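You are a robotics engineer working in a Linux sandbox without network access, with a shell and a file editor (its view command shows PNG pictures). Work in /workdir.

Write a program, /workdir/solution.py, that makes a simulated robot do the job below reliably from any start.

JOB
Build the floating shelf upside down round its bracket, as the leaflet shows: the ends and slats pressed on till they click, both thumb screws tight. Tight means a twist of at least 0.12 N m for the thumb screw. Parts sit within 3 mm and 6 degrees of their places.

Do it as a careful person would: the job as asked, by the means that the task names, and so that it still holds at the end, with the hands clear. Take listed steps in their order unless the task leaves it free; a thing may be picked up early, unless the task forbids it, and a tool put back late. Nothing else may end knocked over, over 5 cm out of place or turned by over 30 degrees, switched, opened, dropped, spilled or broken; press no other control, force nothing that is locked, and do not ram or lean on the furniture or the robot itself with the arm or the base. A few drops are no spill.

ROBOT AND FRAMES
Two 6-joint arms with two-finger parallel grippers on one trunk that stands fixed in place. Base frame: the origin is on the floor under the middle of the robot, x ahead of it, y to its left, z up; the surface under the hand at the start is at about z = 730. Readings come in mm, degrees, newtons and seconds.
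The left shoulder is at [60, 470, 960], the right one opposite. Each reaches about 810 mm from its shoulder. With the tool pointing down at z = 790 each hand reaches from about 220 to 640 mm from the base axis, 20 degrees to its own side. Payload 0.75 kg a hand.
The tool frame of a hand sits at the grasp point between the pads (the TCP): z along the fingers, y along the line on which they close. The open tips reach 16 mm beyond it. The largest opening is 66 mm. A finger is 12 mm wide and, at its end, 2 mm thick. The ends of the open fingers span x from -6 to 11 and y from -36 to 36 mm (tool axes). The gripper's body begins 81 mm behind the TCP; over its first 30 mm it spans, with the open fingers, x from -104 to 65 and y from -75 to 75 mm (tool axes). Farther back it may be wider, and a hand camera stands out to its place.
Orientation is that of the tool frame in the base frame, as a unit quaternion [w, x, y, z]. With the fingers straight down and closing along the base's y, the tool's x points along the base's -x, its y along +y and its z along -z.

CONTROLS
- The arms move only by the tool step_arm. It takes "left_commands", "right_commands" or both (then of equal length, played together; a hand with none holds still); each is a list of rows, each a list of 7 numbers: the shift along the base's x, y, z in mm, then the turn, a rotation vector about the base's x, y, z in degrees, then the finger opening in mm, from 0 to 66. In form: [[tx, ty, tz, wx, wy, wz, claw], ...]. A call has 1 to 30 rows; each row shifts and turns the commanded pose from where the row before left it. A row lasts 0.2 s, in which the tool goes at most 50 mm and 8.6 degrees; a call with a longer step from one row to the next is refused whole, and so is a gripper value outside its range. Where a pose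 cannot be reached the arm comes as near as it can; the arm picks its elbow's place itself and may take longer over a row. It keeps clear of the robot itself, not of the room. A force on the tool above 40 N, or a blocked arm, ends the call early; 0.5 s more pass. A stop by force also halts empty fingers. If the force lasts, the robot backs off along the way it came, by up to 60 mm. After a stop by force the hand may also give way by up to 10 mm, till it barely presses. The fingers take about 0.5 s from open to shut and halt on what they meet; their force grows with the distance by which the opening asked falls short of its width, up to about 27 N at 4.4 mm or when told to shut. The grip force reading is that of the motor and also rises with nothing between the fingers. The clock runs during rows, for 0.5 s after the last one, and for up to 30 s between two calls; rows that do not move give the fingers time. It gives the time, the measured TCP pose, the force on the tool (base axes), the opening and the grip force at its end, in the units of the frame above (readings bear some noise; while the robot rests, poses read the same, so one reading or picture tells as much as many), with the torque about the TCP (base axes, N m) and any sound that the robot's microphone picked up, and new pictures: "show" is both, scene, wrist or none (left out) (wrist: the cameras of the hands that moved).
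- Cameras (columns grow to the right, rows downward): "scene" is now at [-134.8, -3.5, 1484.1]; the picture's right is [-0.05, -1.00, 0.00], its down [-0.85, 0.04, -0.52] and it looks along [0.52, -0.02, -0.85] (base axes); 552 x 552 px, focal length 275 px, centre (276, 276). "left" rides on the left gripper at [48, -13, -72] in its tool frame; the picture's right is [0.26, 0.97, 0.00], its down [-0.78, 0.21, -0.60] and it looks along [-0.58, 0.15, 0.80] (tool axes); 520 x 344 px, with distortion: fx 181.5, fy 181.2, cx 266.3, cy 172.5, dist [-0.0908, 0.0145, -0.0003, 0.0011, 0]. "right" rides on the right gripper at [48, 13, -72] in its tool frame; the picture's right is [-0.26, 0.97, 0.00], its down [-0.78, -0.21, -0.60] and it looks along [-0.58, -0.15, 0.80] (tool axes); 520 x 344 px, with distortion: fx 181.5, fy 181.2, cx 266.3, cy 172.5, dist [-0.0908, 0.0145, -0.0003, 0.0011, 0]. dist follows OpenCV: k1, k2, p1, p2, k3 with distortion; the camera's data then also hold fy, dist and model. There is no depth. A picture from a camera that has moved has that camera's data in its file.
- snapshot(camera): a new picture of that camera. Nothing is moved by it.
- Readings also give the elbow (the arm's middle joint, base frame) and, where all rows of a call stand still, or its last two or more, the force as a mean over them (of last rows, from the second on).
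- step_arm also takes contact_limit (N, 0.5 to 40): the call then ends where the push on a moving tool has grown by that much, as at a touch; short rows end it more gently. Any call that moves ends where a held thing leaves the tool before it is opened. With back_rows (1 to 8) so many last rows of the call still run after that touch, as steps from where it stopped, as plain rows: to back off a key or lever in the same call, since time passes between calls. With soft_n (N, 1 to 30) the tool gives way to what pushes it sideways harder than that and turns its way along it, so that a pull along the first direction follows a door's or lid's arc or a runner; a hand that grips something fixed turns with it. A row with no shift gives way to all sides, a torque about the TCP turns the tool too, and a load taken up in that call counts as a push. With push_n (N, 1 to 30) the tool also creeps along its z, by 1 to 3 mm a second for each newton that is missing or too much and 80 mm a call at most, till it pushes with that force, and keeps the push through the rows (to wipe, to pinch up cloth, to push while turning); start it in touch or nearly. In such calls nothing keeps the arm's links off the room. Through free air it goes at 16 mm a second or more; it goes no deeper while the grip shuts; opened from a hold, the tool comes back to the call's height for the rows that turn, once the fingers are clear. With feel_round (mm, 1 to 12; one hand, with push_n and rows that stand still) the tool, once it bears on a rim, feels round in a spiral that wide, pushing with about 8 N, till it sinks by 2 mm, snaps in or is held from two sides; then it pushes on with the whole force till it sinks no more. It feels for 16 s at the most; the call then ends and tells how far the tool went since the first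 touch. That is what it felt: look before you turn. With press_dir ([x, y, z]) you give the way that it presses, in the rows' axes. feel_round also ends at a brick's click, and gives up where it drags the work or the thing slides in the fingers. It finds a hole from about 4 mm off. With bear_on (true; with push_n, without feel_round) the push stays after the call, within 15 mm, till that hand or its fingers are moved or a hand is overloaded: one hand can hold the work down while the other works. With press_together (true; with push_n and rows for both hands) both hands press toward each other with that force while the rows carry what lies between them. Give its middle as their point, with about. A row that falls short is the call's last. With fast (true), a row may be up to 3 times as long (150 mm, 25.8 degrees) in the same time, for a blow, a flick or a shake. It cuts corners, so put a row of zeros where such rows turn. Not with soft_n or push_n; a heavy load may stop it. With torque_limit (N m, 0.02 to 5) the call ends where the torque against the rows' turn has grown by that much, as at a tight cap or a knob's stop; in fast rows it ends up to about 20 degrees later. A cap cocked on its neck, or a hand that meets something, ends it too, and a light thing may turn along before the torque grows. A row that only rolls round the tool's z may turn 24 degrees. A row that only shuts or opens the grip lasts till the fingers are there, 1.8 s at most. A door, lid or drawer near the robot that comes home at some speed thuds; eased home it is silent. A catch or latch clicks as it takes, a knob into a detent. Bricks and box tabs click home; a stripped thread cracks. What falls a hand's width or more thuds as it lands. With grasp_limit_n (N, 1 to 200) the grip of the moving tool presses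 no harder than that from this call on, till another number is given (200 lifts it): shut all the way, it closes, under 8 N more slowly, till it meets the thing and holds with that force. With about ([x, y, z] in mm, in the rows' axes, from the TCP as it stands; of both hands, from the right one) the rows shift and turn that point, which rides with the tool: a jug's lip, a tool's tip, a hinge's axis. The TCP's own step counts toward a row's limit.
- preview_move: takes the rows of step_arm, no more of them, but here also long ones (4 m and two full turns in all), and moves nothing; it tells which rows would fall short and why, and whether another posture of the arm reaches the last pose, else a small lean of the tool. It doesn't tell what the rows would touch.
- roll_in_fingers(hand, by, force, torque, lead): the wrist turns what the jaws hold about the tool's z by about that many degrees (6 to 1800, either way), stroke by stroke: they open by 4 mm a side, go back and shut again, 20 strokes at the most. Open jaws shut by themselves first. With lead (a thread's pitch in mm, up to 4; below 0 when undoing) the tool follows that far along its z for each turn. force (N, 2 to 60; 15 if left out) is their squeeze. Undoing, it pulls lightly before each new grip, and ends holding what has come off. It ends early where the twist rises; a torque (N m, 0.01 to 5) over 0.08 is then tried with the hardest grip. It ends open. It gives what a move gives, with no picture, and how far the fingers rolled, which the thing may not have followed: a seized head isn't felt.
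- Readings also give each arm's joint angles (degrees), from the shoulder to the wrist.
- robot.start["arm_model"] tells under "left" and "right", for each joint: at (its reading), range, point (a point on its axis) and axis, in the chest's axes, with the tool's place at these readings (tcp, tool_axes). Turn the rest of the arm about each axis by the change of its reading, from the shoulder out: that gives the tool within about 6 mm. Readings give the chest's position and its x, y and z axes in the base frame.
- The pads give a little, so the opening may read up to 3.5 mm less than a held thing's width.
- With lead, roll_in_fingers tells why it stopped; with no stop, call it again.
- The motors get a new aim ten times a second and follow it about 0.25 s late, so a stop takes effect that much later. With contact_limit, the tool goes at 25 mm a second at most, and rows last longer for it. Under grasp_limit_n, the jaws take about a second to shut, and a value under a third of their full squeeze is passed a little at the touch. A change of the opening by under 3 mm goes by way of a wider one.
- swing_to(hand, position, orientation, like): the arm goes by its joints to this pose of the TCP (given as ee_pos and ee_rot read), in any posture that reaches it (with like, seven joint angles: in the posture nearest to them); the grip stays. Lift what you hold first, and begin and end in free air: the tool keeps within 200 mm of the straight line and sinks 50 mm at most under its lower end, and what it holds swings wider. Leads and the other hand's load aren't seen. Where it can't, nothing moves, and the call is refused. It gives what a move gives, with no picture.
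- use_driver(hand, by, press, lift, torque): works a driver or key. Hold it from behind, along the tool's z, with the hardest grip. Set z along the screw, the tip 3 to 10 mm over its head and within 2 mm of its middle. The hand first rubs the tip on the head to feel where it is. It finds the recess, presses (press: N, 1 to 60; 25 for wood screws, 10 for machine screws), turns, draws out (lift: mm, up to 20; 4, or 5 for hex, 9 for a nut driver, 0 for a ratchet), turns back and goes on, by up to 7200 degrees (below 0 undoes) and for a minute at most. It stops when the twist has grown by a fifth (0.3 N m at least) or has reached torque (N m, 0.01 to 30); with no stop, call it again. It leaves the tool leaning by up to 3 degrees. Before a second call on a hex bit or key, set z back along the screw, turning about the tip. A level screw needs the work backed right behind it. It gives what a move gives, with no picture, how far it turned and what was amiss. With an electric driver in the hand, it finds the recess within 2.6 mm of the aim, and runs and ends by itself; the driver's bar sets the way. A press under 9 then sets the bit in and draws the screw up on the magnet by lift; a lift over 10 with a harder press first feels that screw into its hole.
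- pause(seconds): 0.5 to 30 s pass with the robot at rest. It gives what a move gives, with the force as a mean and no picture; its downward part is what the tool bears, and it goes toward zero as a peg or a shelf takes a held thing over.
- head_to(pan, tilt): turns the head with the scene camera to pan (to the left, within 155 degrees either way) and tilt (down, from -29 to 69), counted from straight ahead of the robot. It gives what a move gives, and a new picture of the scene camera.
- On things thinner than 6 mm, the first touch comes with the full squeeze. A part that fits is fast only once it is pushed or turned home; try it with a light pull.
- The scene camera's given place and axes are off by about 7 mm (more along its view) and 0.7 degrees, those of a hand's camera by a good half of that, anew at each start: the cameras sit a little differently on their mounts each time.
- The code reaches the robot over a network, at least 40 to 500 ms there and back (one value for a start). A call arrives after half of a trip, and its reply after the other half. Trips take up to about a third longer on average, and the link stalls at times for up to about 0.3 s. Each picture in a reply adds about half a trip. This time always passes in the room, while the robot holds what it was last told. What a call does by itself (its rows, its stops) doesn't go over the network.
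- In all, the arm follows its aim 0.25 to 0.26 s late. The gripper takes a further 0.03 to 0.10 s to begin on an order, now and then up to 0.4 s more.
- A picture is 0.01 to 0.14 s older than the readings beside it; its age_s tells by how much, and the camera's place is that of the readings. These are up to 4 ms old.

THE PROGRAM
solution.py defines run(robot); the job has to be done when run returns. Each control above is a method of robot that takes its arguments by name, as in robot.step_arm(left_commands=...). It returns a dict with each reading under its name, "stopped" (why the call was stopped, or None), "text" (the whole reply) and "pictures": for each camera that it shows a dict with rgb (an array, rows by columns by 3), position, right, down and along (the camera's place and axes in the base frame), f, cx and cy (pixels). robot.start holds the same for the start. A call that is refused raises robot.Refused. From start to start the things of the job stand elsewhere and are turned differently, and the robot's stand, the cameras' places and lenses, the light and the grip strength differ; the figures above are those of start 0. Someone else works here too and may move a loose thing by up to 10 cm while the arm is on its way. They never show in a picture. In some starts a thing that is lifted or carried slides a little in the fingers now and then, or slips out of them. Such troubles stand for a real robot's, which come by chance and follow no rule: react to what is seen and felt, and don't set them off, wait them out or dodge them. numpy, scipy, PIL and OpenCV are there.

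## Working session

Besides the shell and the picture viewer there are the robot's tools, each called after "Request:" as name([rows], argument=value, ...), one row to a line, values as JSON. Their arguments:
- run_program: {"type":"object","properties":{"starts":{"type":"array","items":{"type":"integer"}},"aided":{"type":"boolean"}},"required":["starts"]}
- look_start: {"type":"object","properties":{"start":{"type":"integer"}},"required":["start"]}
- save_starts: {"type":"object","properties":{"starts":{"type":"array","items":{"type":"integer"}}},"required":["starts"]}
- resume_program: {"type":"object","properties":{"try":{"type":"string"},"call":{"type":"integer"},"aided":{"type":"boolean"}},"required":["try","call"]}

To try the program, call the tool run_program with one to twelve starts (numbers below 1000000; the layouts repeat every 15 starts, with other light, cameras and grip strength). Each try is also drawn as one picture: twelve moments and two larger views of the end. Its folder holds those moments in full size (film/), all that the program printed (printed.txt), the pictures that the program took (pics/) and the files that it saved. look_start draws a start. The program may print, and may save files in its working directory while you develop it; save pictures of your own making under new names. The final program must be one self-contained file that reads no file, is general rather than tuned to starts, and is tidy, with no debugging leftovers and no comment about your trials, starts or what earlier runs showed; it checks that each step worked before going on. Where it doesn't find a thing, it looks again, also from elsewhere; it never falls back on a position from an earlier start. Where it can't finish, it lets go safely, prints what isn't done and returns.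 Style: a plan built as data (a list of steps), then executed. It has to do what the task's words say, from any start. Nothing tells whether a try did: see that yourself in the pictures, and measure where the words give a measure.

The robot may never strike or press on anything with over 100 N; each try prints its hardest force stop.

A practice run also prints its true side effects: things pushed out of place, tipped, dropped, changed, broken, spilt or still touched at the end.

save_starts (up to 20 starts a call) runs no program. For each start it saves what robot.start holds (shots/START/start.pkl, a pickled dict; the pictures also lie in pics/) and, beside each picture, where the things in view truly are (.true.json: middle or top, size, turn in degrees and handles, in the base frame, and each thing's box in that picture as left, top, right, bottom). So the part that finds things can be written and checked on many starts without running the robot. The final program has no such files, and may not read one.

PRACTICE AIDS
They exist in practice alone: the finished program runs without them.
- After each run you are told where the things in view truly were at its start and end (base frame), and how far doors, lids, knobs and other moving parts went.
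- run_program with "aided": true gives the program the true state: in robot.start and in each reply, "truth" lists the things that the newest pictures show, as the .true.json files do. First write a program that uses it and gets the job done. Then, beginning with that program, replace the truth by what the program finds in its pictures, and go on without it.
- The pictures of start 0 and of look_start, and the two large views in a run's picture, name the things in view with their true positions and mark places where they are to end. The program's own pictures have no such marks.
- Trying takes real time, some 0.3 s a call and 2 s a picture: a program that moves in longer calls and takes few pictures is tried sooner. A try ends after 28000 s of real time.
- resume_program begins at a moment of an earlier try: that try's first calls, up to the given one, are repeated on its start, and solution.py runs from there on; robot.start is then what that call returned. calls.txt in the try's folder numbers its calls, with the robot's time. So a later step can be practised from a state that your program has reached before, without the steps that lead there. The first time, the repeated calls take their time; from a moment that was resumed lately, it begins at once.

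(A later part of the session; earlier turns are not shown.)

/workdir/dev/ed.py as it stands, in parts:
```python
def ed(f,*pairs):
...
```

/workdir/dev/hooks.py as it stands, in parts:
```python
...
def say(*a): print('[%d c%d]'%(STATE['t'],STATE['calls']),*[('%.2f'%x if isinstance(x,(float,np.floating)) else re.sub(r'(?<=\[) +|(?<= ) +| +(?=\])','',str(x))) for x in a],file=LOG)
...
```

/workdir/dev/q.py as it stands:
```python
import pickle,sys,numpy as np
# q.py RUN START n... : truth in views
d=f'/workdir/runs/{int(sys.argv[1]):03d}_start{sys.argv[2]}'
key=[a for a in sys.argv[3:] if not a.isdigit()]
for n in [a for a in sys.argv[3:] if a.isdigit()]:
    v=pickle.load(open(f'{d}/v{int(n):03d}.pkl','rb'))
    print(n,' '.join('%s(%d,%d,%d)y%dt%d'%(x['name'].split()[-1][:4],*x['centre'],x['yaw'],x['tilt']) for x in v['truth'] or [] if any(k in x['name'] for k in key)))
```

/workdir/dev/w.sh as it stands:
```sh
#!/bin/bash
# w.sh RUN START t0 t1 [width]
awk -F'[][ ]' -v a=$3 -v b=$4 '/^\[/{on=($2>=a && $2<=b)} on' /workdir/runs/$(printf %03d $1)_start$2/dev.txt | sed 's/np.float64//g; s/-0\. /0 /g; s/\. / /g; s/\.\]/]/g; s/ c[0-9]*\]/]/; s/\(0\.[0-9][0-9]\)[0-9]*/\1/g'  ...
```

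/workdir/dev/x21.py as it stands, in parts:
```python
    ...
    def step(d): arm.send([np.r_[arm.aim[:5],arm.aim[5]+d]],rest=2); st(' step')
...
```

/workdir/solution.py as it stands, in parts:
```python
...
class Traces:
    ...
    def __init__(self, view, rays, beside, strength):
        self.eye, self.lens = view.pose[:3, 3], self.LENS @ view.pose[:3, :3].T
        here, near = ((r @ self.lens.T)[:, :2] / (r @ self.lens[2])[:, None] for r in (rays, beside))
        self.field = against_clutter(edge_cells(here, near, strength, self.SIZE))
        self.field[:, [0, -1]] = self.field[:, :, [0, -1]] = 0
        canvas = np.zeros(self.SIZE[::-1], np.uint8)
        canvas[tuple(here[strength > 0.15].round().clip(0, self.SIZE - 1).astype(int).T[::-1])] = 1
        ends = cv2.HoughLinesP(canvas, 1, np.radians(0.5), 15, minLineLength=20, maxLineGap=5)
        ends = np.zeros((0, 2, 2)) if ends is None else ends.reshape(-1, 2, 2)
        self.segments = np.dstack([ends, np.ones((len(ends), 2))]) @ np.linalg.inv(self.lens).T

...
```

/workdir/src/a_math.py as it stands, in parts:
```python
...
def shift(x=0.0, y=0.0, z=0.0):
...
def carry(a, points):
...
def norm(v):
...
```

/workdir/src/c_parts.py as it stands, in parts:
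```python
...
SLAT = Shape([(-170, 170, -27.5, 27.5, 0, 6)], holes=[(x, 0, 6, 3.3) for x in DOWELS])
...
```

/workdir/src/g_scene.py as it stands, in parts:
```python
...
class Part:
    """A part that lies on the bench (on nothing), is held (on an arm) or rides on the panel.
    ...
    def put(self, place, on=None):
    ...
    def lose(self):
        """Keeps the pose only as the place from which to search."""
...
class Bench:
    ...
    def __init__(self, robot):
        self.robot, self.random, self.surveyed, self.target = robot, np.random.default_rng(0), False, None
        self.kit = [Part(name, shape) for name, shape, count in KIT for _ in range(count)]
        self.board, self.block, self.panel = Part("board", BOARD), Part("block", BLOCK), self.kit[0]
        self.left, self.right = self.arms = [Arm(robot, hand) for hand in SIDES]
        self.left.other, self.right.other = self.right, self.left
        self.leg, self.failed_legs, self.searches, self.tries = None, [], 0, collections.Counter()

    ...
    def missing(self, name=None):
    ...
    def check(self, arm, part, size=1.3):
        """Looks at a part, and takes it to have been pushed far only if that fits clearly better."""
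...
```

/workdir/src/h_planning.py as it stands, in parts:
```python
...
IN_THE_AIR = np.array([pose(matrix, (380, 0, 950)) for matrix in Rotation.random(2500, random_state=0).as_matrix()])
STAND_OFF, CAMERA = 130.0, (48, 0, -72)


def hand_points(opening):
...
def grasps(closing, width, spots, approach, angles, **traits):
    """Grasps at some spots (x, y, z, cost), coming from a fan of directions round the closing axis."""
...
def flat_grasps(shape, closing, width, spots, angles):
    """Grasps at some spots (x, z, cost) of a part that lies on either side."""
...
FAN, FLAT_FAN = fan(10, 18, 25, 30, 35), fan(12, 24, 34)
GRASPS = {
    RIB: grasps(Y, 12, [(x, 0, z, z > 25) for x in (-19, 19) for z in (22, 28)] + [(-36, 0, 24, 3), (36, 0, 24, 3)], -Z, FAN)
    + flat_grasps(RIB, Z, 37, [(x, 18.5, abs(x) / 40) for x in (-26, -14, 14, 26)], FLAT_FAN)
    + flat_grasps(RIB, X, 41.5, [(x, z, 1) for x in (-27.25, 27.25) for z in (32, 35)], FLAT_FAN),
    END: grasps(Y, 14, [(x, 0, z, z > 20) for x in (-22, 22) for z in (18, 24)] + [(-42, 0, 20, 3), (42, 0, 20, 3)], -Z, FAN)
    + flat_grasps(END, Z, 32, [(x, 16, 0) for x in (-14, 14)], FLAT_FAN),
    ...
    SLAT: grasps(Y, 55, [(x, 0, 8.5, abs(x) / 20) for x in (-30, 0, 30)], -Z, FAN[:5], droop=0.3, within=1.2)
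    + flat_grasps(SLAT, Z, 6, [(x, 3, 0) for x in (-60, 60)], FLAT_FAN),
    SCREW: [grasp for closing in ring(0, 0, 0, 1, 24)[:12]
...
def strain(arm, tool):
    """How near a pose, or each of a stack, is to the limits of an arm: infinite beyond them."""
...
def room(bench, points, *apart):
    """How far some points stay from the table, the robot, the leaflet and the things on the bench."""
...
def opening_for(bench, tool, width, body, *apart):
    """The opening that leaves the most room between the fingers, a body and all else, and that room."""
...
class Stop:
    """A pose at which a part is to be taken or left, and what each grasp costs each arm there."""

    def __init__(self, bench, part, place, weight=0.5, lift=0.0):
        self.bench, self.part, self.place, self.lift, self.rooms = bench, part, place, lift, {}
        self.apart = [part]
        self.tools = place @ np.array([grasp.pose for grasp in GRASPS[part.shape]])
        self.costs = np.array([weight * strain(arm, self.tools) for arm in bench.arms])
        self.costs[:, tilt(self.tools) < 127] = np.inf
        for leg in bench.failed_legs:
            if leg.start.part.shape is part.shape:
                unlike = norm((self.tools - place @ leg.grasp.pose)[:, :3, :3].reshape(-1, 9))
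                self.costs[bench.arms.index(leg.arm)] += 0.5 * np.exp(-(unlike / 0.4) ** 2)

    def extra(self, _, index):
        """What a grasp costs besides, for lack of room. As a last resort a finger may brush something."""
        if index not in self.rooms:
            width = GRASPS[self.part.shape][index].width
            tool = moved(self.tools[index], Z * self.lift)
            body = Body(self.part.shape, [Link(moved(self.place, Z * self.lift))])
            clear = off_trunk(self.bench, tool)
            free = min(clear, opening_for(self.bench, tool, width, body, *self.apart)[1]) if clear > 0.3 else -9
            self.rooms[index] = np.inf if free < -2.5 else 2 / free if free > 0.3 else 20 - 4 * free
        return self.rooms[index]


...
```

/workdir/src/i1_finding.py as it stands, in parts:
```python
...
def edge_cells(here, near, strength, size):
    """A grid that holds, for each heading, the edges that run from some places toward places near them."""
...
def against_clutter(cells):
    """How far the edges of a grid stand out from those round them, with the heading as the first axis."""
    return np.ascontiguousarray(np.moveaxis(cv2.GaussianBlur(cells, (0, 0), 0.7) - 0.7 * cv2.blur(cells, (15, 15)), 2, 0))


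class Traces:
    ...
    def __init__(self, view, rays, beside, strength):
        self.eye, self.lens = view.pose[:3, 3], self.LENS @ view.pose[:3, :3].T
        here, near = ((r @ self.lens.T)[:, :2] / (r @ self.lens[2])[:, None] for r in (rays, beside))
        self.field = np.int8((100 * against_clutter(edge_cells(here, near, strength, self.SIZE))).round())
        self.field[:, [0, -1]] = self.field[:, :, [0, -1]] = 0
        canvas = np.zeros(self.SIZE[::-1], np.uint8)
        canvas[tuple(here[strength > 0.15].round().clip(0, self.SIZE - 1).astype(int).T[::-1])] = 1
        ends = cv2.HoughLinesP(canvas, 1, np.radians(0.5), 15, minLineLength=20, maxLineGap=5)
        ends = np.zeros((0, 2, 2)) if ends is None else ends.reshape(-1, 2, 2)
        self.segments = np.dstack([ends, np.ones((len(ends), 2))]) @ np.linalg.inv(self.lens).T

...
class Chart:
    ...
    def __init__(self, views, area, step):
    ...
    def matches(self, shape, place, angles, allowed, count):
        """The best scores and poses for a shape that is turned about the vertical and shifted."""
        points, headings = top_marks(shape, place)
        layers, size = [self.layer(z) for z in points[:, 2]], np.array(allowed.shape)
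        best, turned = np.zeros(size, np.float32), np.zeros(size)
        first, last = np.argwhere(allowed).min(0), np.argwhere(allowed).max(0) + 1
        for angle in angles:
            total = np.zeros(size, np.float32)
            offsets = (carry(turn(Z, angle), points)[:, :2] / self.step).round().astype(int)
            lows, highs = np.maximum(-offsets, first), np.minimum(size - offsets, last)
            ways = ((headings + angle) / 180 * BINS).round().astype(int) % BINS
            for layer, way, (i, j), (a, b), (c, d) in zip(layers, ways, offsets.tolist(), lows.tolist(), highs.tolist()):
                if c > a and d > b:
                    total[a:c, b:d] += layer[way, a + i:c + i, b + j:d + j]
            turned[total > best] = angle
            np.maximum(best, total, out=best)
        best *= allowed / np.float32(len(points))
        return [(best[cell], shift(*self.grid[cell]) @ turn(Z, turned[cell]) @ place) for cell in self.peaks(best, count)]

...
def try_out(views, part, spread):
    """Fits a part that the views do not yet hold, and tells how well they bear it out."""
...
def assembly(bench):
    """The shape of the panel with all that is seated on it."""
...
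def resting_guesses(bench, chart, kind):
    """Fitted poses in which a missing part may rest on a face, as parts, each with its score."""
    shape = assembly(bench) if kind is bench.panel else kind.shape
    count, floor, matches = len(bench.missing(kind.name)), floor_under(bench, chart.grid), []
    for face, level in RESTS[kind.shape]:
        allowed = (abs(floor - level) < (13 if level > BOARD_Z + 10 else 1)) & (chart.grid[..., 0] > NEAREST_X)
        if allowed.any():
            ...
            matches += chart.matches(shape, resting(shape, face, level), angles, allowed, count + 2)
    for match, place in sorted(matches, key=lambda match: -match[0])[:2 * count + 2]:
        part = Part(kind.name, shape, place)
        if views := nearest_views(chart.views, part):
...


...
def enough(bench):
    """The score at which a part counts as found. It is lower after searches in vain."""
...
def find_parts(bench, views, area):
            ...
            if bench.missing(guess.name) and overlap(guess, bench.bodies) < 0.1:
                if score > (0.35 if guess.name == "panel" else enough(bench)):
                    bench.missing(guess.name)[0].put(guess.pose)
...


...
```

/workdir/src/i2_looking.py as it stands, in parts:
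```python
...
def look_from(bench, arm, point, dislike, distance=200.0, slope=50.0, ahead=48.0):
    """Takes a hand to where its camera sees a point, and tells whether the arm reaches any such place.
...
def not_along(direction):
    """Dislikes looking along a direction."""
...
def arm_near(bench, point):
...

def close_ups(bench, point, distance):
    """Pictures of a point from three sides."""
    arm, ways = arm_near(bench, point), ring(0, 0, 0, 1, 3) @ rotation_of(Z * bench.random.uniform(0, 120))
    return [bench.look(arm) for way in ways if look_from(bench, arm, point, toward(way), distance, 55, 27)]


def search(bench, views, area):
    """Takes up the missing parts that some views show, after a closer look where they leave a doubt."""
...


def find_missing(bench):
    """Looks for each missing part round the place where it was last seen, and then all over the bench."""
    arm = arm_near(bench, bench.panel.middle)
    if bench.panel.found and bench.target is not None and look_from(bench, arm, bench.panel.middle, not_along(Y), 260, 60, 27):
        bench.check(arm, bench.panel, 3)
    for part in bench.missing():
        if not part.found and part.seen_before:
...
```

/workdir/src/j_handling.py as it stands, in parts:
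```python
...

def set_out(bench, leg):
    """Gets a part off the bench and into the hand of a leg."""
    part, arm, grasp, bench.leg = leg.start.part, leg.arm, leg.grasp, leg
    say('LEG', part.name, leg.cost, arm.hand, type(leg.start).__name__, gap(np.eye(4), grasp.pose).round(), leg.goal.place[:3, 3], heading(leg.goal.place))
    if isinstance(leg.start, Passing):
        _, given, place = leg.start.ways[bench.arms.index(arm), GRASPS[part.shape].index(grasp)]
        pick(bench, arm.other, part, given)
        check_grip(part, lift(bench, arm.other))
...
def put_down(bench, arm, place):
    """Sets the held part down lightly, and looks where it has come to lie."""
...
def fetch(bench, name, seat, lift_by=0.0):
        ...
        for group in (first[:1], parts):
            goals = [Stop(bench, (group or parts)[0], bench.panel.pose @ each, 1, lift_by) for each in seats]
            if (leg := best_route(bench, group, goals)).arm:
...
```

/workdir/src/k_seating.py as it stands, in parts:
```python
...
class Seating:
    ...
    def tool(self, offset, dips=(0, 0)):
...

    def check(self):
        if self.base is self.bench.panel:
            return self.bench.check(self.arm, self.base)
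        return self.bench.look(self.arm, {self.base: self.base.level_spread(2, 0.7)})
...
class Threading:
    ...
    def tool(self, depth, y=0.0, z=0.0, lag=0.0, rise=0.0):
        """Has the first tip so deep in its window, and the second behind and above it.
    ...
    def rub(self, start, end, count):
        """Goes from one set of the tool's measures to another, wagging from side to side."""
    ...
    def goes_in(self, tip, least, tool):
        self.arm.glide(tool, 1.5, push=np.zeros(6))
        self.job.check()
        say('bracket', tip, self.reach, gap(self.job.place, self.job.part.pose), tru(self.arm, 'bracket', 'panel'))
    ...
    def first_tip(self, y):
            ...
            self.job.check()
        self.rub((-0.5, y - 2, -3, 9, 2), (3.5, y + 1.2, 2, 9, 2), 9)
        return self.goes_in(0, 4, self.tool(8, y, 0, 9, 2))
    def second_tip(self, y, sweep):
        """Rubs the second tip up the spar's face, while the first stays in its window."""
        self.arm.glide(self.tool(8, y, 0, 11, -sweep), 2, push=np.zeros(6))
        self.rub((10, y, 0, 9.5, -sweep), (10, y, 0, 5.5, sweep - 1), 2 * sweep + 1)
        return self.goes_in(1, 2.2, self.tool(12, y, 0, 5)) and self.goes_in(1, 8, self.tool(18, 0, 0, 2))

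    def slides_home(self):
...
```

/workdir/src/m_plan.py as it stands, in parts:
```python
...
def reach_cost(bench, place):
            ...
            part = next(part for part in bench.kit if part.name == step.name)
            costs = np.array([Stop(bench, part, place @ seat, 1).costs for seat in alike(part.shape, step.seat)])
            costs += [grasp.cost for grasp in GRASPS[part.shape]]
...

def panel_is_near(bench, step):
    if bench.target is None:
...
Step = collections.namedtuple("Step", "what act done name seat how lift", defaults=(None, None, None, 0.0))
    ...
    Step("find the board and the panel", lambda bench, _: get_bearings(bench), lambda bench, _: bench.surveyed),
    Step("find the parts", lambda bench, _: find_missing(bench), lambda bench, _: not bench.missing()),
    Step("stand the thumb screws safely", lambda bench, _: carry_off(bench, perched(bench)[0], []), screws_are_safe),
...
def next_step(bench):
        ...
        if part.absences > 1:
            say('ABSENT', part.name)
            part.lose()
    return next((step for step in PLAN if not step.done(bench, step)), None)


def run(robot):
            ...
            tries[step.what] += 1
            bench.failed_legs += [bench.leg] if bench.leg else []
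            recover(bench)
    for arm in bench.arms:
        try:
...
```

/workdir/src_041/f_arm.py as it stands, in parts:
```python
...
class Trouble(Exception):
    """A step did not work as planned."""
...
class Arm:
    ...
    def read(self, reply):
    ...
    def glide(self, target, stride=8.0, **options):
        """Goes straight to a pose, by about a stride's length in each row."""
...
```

```bash
cd /workdir; dev/w.sh 43 37 1597 1950 175 | grep -E 'LEG|hover|FINAL|TROU|found|STEP|panel:|bear \(|at pl|width' | sed 's/P0\.[0-9]*\/[0-9]* B0\.[0-9]*\/[0-9]*//; s/ [lr] 0\.[0-9]s \[[^]]*\]//' | cut -c1-165| head -50; python dev/q.py 43 37 204 208 212 226 229 233 236 244 249 panel plain brack
```

```text
[1597]  look 198  panel:0.71/299[0.8 0.1 0 0 0 0.2] E[-1.2 7.9 0] t0.0/0
[1597] FINAL bracket [1.8 0.18 -0.25 0.31 0.43 0.09] high 0.94 ((0.81), 261)
[1597] STEP set the plain slat on its dowels
[1597] LEG plain slat 2.71 right Stop [6 0 17 0 -162 -0] [518.51 -61.38 781] -92.38
[1619] at plain slat [0.54 0.81 -0.04 -0.02 0.08 -0.09]
[1621] width 54.40 32.20
[1629]  look 204  panel:0.46/65[1.5 1.3 0 0 0 0.2] E[-0.4 8.9 0] t0.0/0 plain slat:0.81/156[0 0.1 0.2 0 0 -0.1] E[-2 8.2 1
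[1634]  look 205  panel:0.59/81[0 0.4 0 0 0 -0] E[-0.4 9.3 0] t0.0/0 plain slat:0.87/155[0 0 0.1 0 0 -0.1] E[-1.4 7.9 0.9] 
[1637]  look 206  panel:0.59/87[-0.2 0 0 0 0 -0.1] E[-0.6 9.3 0] t0.0/0 plain slat:0.91/155[0 0 0.1 0.1 0 0] E[-1.4 8.1 1.5] t4.
[1640] hover [0 -0.5 8] [0.57 -0.54 7.66]
[1642]  bear (0, 0) 2.50 [0.2 -1.5 5.9 3.2 -0.2 0.1] p(519,-68,789)y-92t3
[1662]  look 207  panel:0.74/167[4.5 1.4 0 0 0 0.9] E[-1 8.5 0] t0.0/0 ABS:plai1
[1662] FINAL plain slat [-0.08 -0.07 -1.25 0 0.02 0.21] high -1.19 ((0.27), 165)
[1662] TROUBLE set the plain slat on its dowels the plain slat is not seen in its place 
[1675] STEP find the parts
[1681]  look 209  panel:0.62/231[-0.5 -1.4 0 0 0 0.3] E[-1.5 7.1 0] t0.0/0
[1752] TROUBLE find the parts not found: plain slat 
[1778] STEP find the parts
[1784]  look 226  panel:0.65/250[-0.1 1.2 0 0 0 -0.2] E[-1.8 6.8 0] t0.0/0
[1798] found plain slat 0.70 [519.77 -60.13 787.04] 1.59
[1798] STEP set the plain slat on its dowels
[1798] LEG plain slat 9.81 right Stop [28 0 19 179 0 -16] [523.74 -59.85 781] -91.50
[1843] at plain slat [-0.27 0.17 0.43 -0.31 -0.2 0.03]
[1845] width 54.80 31.90
[1848] TROUBLE set the plain slat on its dowels the plain slat has shifted in the fingers 
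[1880] STEP set the plain slat on its dowels
[1880] LEG plain slat 5.78 right Stop [30 0 19 178 0 -28] [524.5 -61.88 781] -91.10
[1902] at plain slat [0.47 -0.44 -0.63 0.01 0.25 0.16]
[1903] width 54.50 32.40
[1909]  look 244  panel:0.54/16[-0.1 -0.3 0 0 0 -0.4] E[-1.6 8.2 0] t0.0/0 plain slat:0.57/110[0 -0.1 0 0.1 0.1 0.1] E[-2.3 10.4 
[1912]  look 245  panel:0.51/28[-0.4 0.3 0 0 0 0.2] E[-2 8.5 0] t0.0/0 plain slat:0.73/110[0 0.1 -0.1 0.1 0 -0] E[-1.6 10.8 4] t
[1915]  look 246  panel:0.60/43[0.1 -0.3 0 0 0 0.4] E[-1.9 8.2 0] t0.0/0 plain slat:0.75/112[0 -0.1 0.1 0.1 0 -0] E[-2.8 10.
[1918] hover [0 -0.5 8] [0.86 -0.38 11.29]
[1920]  bear (0, 0) 2.50 [0.9 -0.1 11.1 3.7 0 0.1] p(526,-75,792)y-90t10
[1941]  look 247  panel:0.25/139[0.1 -0.4 0 0 0 0.8] E[-6.7 7.9 0] t0.0/0
[1941]  look 248  panel:0.50/143[-0.2 -0.3 0 0 0 -0] E[-2.4 7.3 0] t0.0/0
[1941] FINAL plain slat [-0.3 -0.16 3.27 0 0.74 0.29] high 5.46 ((0.36), 120)
[1941] TROUBLE set the plain slat on its dowels the plain slat is not seen in its place 
204 brac(490,-67,764)y-92t0 slat(512,-77,830)y-92t3 pane(496,-68,763)y-92t0
208 brac(494,-65,764)y-91t0 slat(522,-67,787)y-92t1 pane(501,-66,763)y-91t0
212 brac(494,-65,764)y-91t0 slat(522,-67,787)y-92t1 pane(501,-66,763)y-91t0
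226 brac(494,-65,764)y-91t0 slat(522,-67,787)y-92t1 pane(501,-66,763)y-91t0
229 brac(494,-65,764)y-91t0 slat(522,-67,787)y-92t1 pane(501,-66,763)y-91t0
233 brac(494,-72,764)y-91t0 slat(521,-67,830)y-92t15 pane(500,-73,763)y-91t0
236 brac(494,-72,764)y-91t0 slat(521,-65,798)y-92t1 pane(500,-73,763)y-91t0
244 brac(495,-72,764)y-91t0 slat(521,-81,830)y-90t10 pane(502,-73,763)y-91t0
249 brac(499,-72,764)y-90t0 slat(521,-73,787)y-86t1 pane(507,-73,763)y-90t0
```

```bash
cd /workdir; cat > /tmp/e3.py <<'E'
exec(open('/workdir/dev/ed.py').read())
# G memory
ed('i1','self.field = np.int8((100 * against_clutter(edge_cells(here, near, strength, self.SIZE))).round())','self.field = against_clutter(edge_cells(here, near, strength, self.SIZE))',
'''    """How far the edges of a grid stand out from those round them, with the heading as the first axis."""
    return np.ascontiguousarray(np.moveaxis(cv2.GaussianBlur(cells, (0, 0), 0.7) - 0.7 * cv2.blur(cells, (15, 15)), 2, 0))''',
'''    """By how many percent the edges of a grid stand out from those round them, with the heading first."""
    percent = 100 * cv2.GaussianBlur(cells, (0, 0), 0.7) - 70 * cv2.blur(cells, (15, 15))
    return np.ascontiguousarray(np.moveaxis(percent.round(), 2, 0), np.int8)''',
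'''        best, turned = np.zeros(size, np.float32), np.zeros(size)''','''        best, turned = np.zeros(size, np.int16), np.zeros(size)''',
'''            total = np.zeros(size, np.float32)
            offsets''','''            total = np.zeros(size, np.int16)
            offsets''',
'''        best *= allowed / np.float32(len(points))''','''        best = np.float32(best * allowed / (100 * len(points)))''',
# E last pose
'''    for match, place in sorted(matches, key=lambda match: -match[0])[:2 * count + 2]:
''','''    matches.sort(key=lambda match: -match[0])
    for match, place in matches[:2 * count + 2] + [(0.3, part.pose) for part in bench.missing(kind.name) if part.seen_before]:
''',
'''if score > (0.35 if guess.name == "panel" else enough(bench)):''','''if score > enough(bench) - 0.17 * (guess.name == "panel"):''')
# A bracket
ed('k_','''    def check(self):
        if self.base is self.bench.panel:
            return self.bench.check(self.arm, self.base)''','''    def check(self, size=1.3):
        if self.base is self.bench.panel:
            return self.bench.check(self.arm, self.base, size)''',
'''        self.arm.glide(tool, 1.5, push=np.zeros(6))
        self.job.check()''','''        self.arm.glide(tool, 1.5, push=np.zeros(6))
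        self.job.check(2.5)''',
'self.rub((-0.5, y - 2, -3, 9, 2), (3.5, y + 1.2, 2, 9, 2), 9)','self.rub((1, y - 2, -3, 9, 2), (5, y + 1.2, 2, 9, 2), 9)',
'''        self.arm.glide(self.tool(8, y, 0, 11, -sweep), 2, push=np.zeros(6))
        self.rub((10, y, 0, 9.5, -sweep), (10, y, 0, 5.5, sweep - 1), 2 * sweep + 1)
        return self.goes_in(1, 2.2, self.tool(12, y, 0, 5)) and self.goes_in(1, 8, self.tool(18, 0, 0, 2))
''','''        self.arm.glide(self.tool(9, y, 0, 10, -sweep), 2, push=np.zeros(6))
        self.rub((10, y, 0, 6, -sweep), (10, y, 0, 3, sweep - 1), 2 * sweep + 1)
        return self.goes_in(1, 5.5, self.tool(13, y, 0, 3))
''')
# B closed hand, F
ed('h_','''            free = min(clear, opening_for(self.bench, tool, width, body, *self.apart)[1]) if clear > 0.3 else -9
''','''            shut = room(self.bench, carry(tool, hand_points(width)), *self.apart)
            free = min(clear, shut, opening_for(self.bench, tool, width, body, *self.apart)[1]) if clear > 0.3 else -9
''','''else 20 - 4 * free''','''else BRUSHING - 4 * free''','''STAND_OFF, CAMERA = 130.0, (48, 0, -72)
''','''STAND_OFF, CAMERA = 130.0, (48, 0, -72)
BRUSHING, MAKESHIFT = 20.0, 6.0
''','''    def __init__(self, bench, part, place, weight=0.5, lift=0.0):''','''    def __init__(self, bench, part, place, seat=False, lift=0.0):''',
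'''        self.costs = np.array([weight * strain(arm, self.tools) for arm in bench.arms])
''','''        self.costs = np.array([strain(arm, self.tools) * (1 if seat else 0.5) for arm in bench.arms])
        self.costs += [BRUSHING * (seat and grasp.cost >= MAKESHIFT) for grasp in GRASPS[part.shape]]
''','''    + flat_grasps(SLAT, Z, 6,''','''    + grasps(Y, 55, [(x, 0, 7.5, abs(x) / 10) for x in (-90, -60, 60, 90)], -Z, FAN[:5], droop=0.3, within=1.2)
    + flat_grasps(SLAT, Z, 6,''')
ed('j_','bench.panel.pose @ each, 1, lift_by)','bench.panel.pose @ each, True, lift_by)',
'''        set_out(bench, leg)
        if leg.goal in goals:
''','''        set_out(bench, leg)
        if leg.goal in goals:
            if leg.cost > BRUSHING:
                confirm_panel(bench, leg.arm.other)
''')
ed('m_','Stop(bench, part, place @ seat, 1)','Stop(bench, part, place @ seat, True)')
# C
ed('i2','''def close_ups(bench, point, distance):
    """Pictures of a point from three sides."""
    arm, ways = arm_near(bench, point), ring''','''def close_ups(bench, point, distance, arm=None):
    """Pictures of a point from three sides."""
    arm, ways = arm or arm_near(bench, point), ring''',
'''    arm = arm_near(bench, bench.panel.middle)
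    if bench.panel.found and bench.target is not None and look_from(bench, arm, bench.panel.middle, not_along(Y), 260, 60, 27):
        bench.check(arm, bench.panel, 3)
''','','''def search(bench, views, area):''','''def confirm_panel(bench, arm=None):
    """Looks the panel over after a knock. A push along its length hardly shows, so such pushes are tried out."""
    panel, shape, views = bench.panel, assembly(bench), close_ups(bench, bench.panel.middle, 260, arm)
    for view in views:
        view.bodies = [body for body in view.bodies if panel.link not in body.chain and body is not bench.arms[0].held]
    trials = [Part(panel.name, shape, panel.pose @ shift(y=y)) for y in range(-120, 121, 20)]
    scores = [try_out(views, trial, (6, 2)) - norm((trial.pose - panel.pose)[:3, 3]) / 1500 for trial in trials] if views else []
    say('confirm', np.round(scores, 2))
    bench.knocked = False
    if max(scores, default=1) < 0.35:
        panel.lose()
        raise Trouble("the panel is not where it was")
    if scores:
        panel.put(trials[np.argmax(scores)].pose)


def search(bench, views, area):''')
ed('i2',' and body is not bench.arms[0].held]',']')
ed('g_','''        self.leg, self.failed_legs, self.searches, self.tries = None, [], 0, collections.Counter()''','''        self.leg, self.failed_legs, self.searches, self.tries, self.knocked = None, [], 0, collections.Counter(), False''')
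ed('m_','''    Step("find the parts",''','''    Step("make sure of the panel's place", lambda bench, _: confirm_panel(bench), panel_is_sure),
    Step("find the parts",''','''def panel_is_near(''','''def panel_is_sure(bench, _):
    return not (bench.knocked and bench.panel.found)


def panel_is_near(''','''            bench.failed_legs += [bench.leg] if bench.leg else []
''','''            bench.failed_legs += [bench.leg] if bench.leg else []
            bench.knocked |= bench.leg is not None or step.seat is not None
''','''            say('ABSENT', part.name)
            part.lose()
''','''            say('ABSENT', part.name)
            part.lose()
            bench.knocked = True
''')
ed('j_','''    set_out(bench, leg)
    put_down(bench, leg.arm, leg.goal.place)


def carry_off''','''    set_out(bench, leg)
    put_down(bench, leg.arm, leg.goal.place)
    if leg.cost > 2 * BRUSHING:
        confirm_panel(bench)


def carry_off''')
E
python /tmp/e3.py; grep -n "BRUSHING" src/*.py
```

```text
src/h_planning.py:31:BRUSHING, MAKESHIFT = 20.0, 6.0
src/h_planning.py:148:        self.costs += [BRUSHING * (seat and grasp.cost >= MAKESHIFT) for grasp in GRASPS[part.shape]]
src/h_planning.py:164:            self.rooms[index] = np.inf if free < -2.5 else 2 / free if free > 0.3 else BRUSHING - 4 * free
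src/j_handling.py:160:    if leg.cost > 2 * BRUSHING:
src/j_handling.py:222:            if leg.cost > BRUSHING:
```

```bash
cd /workdir; ls; wc -l src/*; cat src/a_math.py | head -150
```

```text
dev
pics
runs
shots
solution.py
src
src_038
src_040
src_041
src_old1
start0
   122 src/a_math.py
   126 src/b_shapes.py
    50 src/c_parts.py
   245 src/d_vision.py
    61 src/e_kinematics.py
   191 src/f_arm.py
   192 src/g_scene.py
   331 src/h_planning.py
   404 src/i1_finding.py
   154 src/i2_looking.py
   242 src/j_handling.py
   398 src/k_seating.py
   226 src/m_plan.py
  2742 total
"""Builds the floating shelf upside down round its bracket.

Lengths are in mm and angles in degrees. A pose is a 4 x 4 matrix. Things are found by
fitting edge models to the pictures, and the same fits correct the arms' readings.
"""
import collections
import copy
import functools
import itertools
import re

import cv2
import numpy as np
from scipy.linalg import block_diag
from scipy.spatial import ConvexHull
from scipy.spatial.transform import Rotation

# ---------------------------------------------------------------- poses

X, Y, Z = np.eye(3)


def pose(rotation=None, place=(0, 0, 0)):
    result = np.eye(4)
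    result[:3, 3] = place
    if rotation is not None:
        result[:3, :3] = rotation
    return result


def poses(rotations, places):
    """A stack of poses."""
    result = np.tile(np.eye(4), (len(places), 1, 1))
    result[:, :3, :3], result[:, :3, 3] = rotations.as_matrix(), places
    return result


def shift(x=0.0, y=0.0, z=0.0):
    return pose(None, (x, y, z))


def rotation_of(vector):
    """The rotation matrix of a rotation vector."""
    x, y, z = np.radians(vector)
    angle = np.sqrt(x * x + y * y + z * z) + 1e-12
    k = np.array([[0, -z, y], [z, 0, -x], [-y, x, 0]]) / angle
    return np.eye(3) + np.sin(angle) * k + (1 - np.cos(angle)) * k @ k


def vector_of(matrix):
    return Rotation.from_matrix(matrix[:3, :3]).as_rotvec(degrees=True)


def turn(axis, angle):
    return pose(rotation_of(axis * angle))


def inverse(a):
    return pose(a[:3, :3].T, -a[:3, :3].T @ a[:3, 3])


def carry(a, points):
    return np.asarray(points, float) @ a[:3, :3].T + a[:3, 3]


def twist(step):
    return pose(rotation_of(step[3:]), step[:3])


def gap(a, b):
    """The shift and turn, in a's own axes, that lead from pose a to pose b."""
    step = inverse(a) @ b
    return np.r_[step[:3, 3], vector_of(step)]


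def moved(a, step):
    """Pose a shifted along the base's axes."""
    return pose(None, step) @ a


def norm(v):
    return np.linalg.norm(v, axis=-1)


def unit(v):
    return v / (norm(v)[..., None] + 1e-12)


def heading(a):
    return np.degrees(np.arctan2(a[1, 0], a[0, 0]))


def tilt(a):
    """The angle between a pose's z axis and the vertical."""
    return np.degrees(np.arccos(a[..., 2, 2].clip(-1, 1)))


def between(a, b, share):
    """The pose at that share of the straight way from a to b."""
    return a @ twist(gap(a, b) * share)


def squared(matrix):
    """The rotation nearest to a matrix."""
    u, _, v = np.linalg.svd(matrix)
    return u @ v


class Link:
    """A pose that a fit may change. A chain of links places a thing or a camera."""

    def __init__(self, value):
        self.value = np.array(value, float)


def end_of(chain):
    result = np.eye(4)
    for link in chain:
        result = result @ link.value
    return result
```

```bash
cd /workdir; cat src/m_plan.py
```

```text
# ---------------------------------------------------------------- the plan

PANEL_X, TRIES = 16.0, 6
PRESS_SPOTS = {END: [(0, 0, 32)], SLAT: [(150, 0, 6), (-150, 0, 6)], DRILLED: [(150, 0, 6), (-150, 0, 6)]}


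def reach_cost(bench, place):
    """How hard the work is for the arms with the panel in a pose."""
    total, bush_costs = 0, []
    for step in PLAN:
        if step.act is fit:
            part = next(part for part in bench.kit if part.name == step.name)
            costs = np.array([Stop(bench, part, place @ seat, True).costs for seat in alike(part.shape, step.seat)])
            costs += [grasp.cost for grasp in GRASPS[part.shape]]
            if step.how is seat_slat:
                costs += Stop(bench, part, part.pose).costs
            total += min(costs.min(), 40)
            bush_costs += [costs.min((0, 2)).sum()] * (part.shape is SCREW)
    return total + min(bush_costs) + 2 * winding_cost(bench, place)


def winding_cost(bench, place):
    """The strain of holding the tool straight over each thumb screw, with the panel in a pose."""
    tools = [np.array(alike(SCREW, place @ bush @ shift(z=20) @ DOWN)) for bush in BUSHES.values()]
    return sum(min(strain(arm, each).min() for arm in bench.arms) for each in tools)


def lane_to(bench, target, part):
    """What must be free of a part for the panel to slide to a pose, and for the hands to work there."""
    margin = {END: 16, SCREW: 16, RIB: 4, SPAR: 4}.get(part.shape, 1)
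    return [Body(PANEL.surround(margin), [Link(between(bench.panel.pose, target, share))]) for share in (0.1, 0.5, 1)]


def panel_target(bench):
    """Where on the board the panel is best reached, with the fewest things in its way."""
    options = [bench.board.pose @ shift(PANEL_X, y) for y in range(-30, 61, 5)]
    costs = [reach_cost(bench, place) + 1.5 * sum(in_zone(part, lane_to(bench, place, part)) for part in bench.loose())
             for place in options]
    say('targets', np.round(costs, 1))
    return options[np.argmin(costs)]


def perched(bench):
    """The thumb screws that hang on the edge of their block, from where they may fall and roll out of reach."""
    necks = {part: carry(inverse(bench.block.pose) @ part.pose, [18 * Z]) for part in bench.loose("thumb screw")}
    return [part for part, neck in necks.items()
            if tilt(part.pose) < 30 and BLOCK.clearance(neck)[0] < 9 and norm((neck - BLOCK_HOLES)[:, :2]).min() > 6]


def screws_are_safe(bench, step):
    return bench.tries[step.what] > 1 or not perched(bench)


def panel_is_sure(bench, _):
    return not (bench.knocked and bench.panel.found)


def panel_is_near(bench, step):
    if bench.target is None:
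        return False
    begun = any(part.seat is not None for part in bench.kit)
    miss = gap(bench.target, bench.panel.pose)
    if (begun and bench.tries[step.what] > 2) or any(part.shape is SLAT and part.fast for part in bench.kit):
        return True
    return norm(miss[:2]) < 9 + 9 * begun and abs(miss[5]) < 4 + 4 * begun and winding_cost(bench, bench.panel.pose) < np.inf


def bring_panel(bench, _):
    if bench.target is None:
        bench.target = panel_target(bench)
    for part in bench.loose():
        lane = lane_to(bench, bench.target, part)
        if in_zone(part, lane) and (leg := way_out(bench, part, lane)):
            move(bench, leg)
    drag(bench, bench.target)


def seat_for(bench, part, seat):
    """The pose in a seat that is nearest to a part's own. A screw keeps its depth."""
    seat = min(alike(part.shape, bench.panel.pose @ seat), key=lambda each: norm(gap(each, part.pose)[3:]))
    return seat @ shift(z=gap(seat, part.pose)[2].clip(-22, -10) * (part.shape is SCREW))


def lies_in(bench, part, seat):
    misses = carry(part.pose, part.shape.corners) - carry(seat_for(bench, part, seat), part.shape.corners)
    return not part.misfit and norm(misses[:, :2]).max() < 2.5 and abs(misses[:, 2]).max() < 3.5


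def settle(bench, part, seat):
    """Takes a part to be in a seat. One that has yet to click stays as high as it was seen."""
    part.put(part.pose if part.shape in PRESS_SPOTS and not part.fast else seat_for(bench, part, seat), bench.panel)
    part.seat = seat


def fit(bench, step):
    """Brings a part to its seat and seats it, unless it lies there already. What has clicked stays."""
    part = next((part for part in bench.loose(step.name) if lies_in(bench, part, step.seat)), None)
    if part is None:
        job = Seating(bench, *fetch(bench, step.name, step.seat, step.lift))
        part = job.part
        try:
            step.how(job)
        finally:
            if job.clicked and part.shape in PRESS_SPOTS:
                part.fast = True
                settle(bench, part, step.seat)
                if job.arm.held:
                    let_go(bench, job.arm, bench.panel)
    settle(bench, part, step.seat)


def press_home(bench, step):
    """Presses on a part till it clicks, or is found to have clicked before."""
    part = bench.part_in(step.seat)
    clicked = any(press(bench, carry(step.seat, spot)) for spot in PRESS_SPOTS[part.shape])
    part.fast = clicked or bench.clicks > sum(other.fast and other.shape in PRESS_SPOTS for other in bench.kit)
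    if not part.fast:
        part.seat, part.misfit = None, True
        raise Trouble(f"the {part.name} did not click")
    settle(bench, part, step.seat)


def is_fitted(bench, step):
    return bench.part_in(step.seat) is not None


def is_fast(bench, step):
    return is_fitted(bench, step) and bench.part_in(step.seat).fast


Step = collections.namedtuple("Step", "what act done name seat how lift", defaults=(None, None, None, 0.0))
ACROSS = turn(Z, 90)
END_SEATS = {"right": shift(-4, DOWELS[0], 10), "left": shift(-4, DOWELS[1], 10)}
SLAT_SEATS = {"plain slat": shift(24, 0, 42) @ ACROSS, "drilled slat": shift(-32, 0, 42) @ ACROSS}
BUSHES = {"right": shift(-32, ARMS[0], 48), "left": shift(-32, ARMS[1], 48)}
PLAN = [
    Step("find the board and the panel", lambda bench, _: get_bearings(bench), lambda bench, _: bench.surveyed),
    Step("make sure of the panel's place", lambda bench, _: confirm_panel(bench), panel_is_sure),
    Step("find the parts", lambda bench, _: find_missing(bench), lambda bench, _: not bench.missing()),
    Step("stand the thumb screws safely", lambda bench, _: carry_off(bench, perched(bench)[0], []), screws_are_safe),
    Step("slide the panel within reach of both hands", bring_panel, panel_is_near),
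    *[Step(f"set the {side} rib in its groove", fit, is_fitted, "rib", shift(-4, y, 5), seat_rib)
      for side, y in zip(("right", "middle", "left"), GROOVES)],
    Step("set the spar across the ribs", fit, is_fitted, "spar", shift(-4, 0, 10) @ ACROSS, seat_spar),
    *[step for side, seat in END_SEATS.items() for step in (
        Step(f"set the {side} end on its dowels", fit, is_fitted, "end", seat, seat_end),
        Step(f"press the {side} end till it clicks", press_home, is_fast, "end", seat))],
    Step("slide the bracket through the spar", fit, is_fitted, "bracket", shift(-8.5, 0, 10.3), seat_bracket),
    *[step for name, seat in SLAT_SEATS.items() for step in (
        Step(f"set the {name} on its dowels", fit, is_fitted, name, seat, seat_slat, 7.0),
        Step(f"press the {name} till it clicks", press_home, is_fast, name, seat))],
    *[step for side, seat in BUSHES.items() for step in (
        Step(f"put the {side} thumb screw in", fit, is_fitted, "thumb screw", seat, seat_screw, -THREAD_START),
        Step(f"tighten the {side} thumb screw", tighten, is_fast, "thumb screw", seat))],
]


def free_hand(bench, arm):
    """Gets a hand empty and clear after some trouble. A part that it still holds is put back."""
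    part = arm.held
    arm.send([], rest=3)
    if part and not holds(arm, part.grasp.width):
        arm.held = None
        part.lose()
    if arm.held and part is not bench.panel and part.refuge is not None:
        refuge, part.refuge = part.refuge, None
        if arm.pose[2, 3] < BOARD_Z + 100:
            lift(bench, arm)
        put_down(bench, arm, refuge)
    elif arm.pose[2, 3] < BOARD_Z + 90 or arm.held:
        let_go(bench, arm)


def recover(bench):
    """Frees the hands. One that has come up to the other's part draws back first."""
    for arm in sorted(bench.arms, key=lambda arm: arm.held is not None):
        for _ in range(3):
            try:
                if not arm.held and norm((arm.pose - arm.other.pose)[:3, 3]) < 2 * STAND_OFF:
                    arm.grip(arm.width + 16)
                    arm.glide(arm.pose @ shift(z=-STAND_OFF / 2), 8)
                    park(bench, arm)
                free_hand(bench, arm)
                arm.opening = FULL_OPENING
                park(bench, arm)
                arm.pin_command()
                break
            except Exception as trouble:
                print("While freeing a hand:", trouble)
                say('TROUBLE2', trouble, '' if isinstance(trouble, Trouble) else traceback.format_exc())


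def next_step(bench):
    for part in bench.unsteady():
        if part.absences > 1:
            say('ABSENT', part.name)
            part.lose()
            bench.knocked = True
    return next((step for step in PLAN if not step.done(bench, step)), None)


def run(robot):
    bench = Bench(robot)
    tries = bench.tries
    for _ in range(4 * len(PLAN)):
        step, bench.leg = next_step(bench), None
        if step is None or tries[step.what] == TRIES:
            break
        say('STEP', step.what)
        try:
            step.act(bench, step)
            tries[step.what] = 0 if step.done(bench, step) else tries[step.what] + 1
        except Exception as trouble:
            print(f"Could not {step.what}: {trouble}")
            say('TROUBLE', step.what, trouble, '' if isinstance(trouble, Trouble) else traceback.format_exc())
            tries[step.what] += 1
            bench.failed_legs += [bench.leg] if bench.leg else []
            bench.knocked |= bench.leg is not None or step.seat is not None
            recover(bench)
    for arm in bench.arms:
        try:
            park(bench, arm)
        except Trouble as trouble:
            print("While clearing the hands:", trouble)
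    undone = [step.what for step in PLAN if not step.done(bench, step)]
    print("Not done: " + "; ".join(undone) if undone else "The shelf is built, and both thumb screws are tight.")
```

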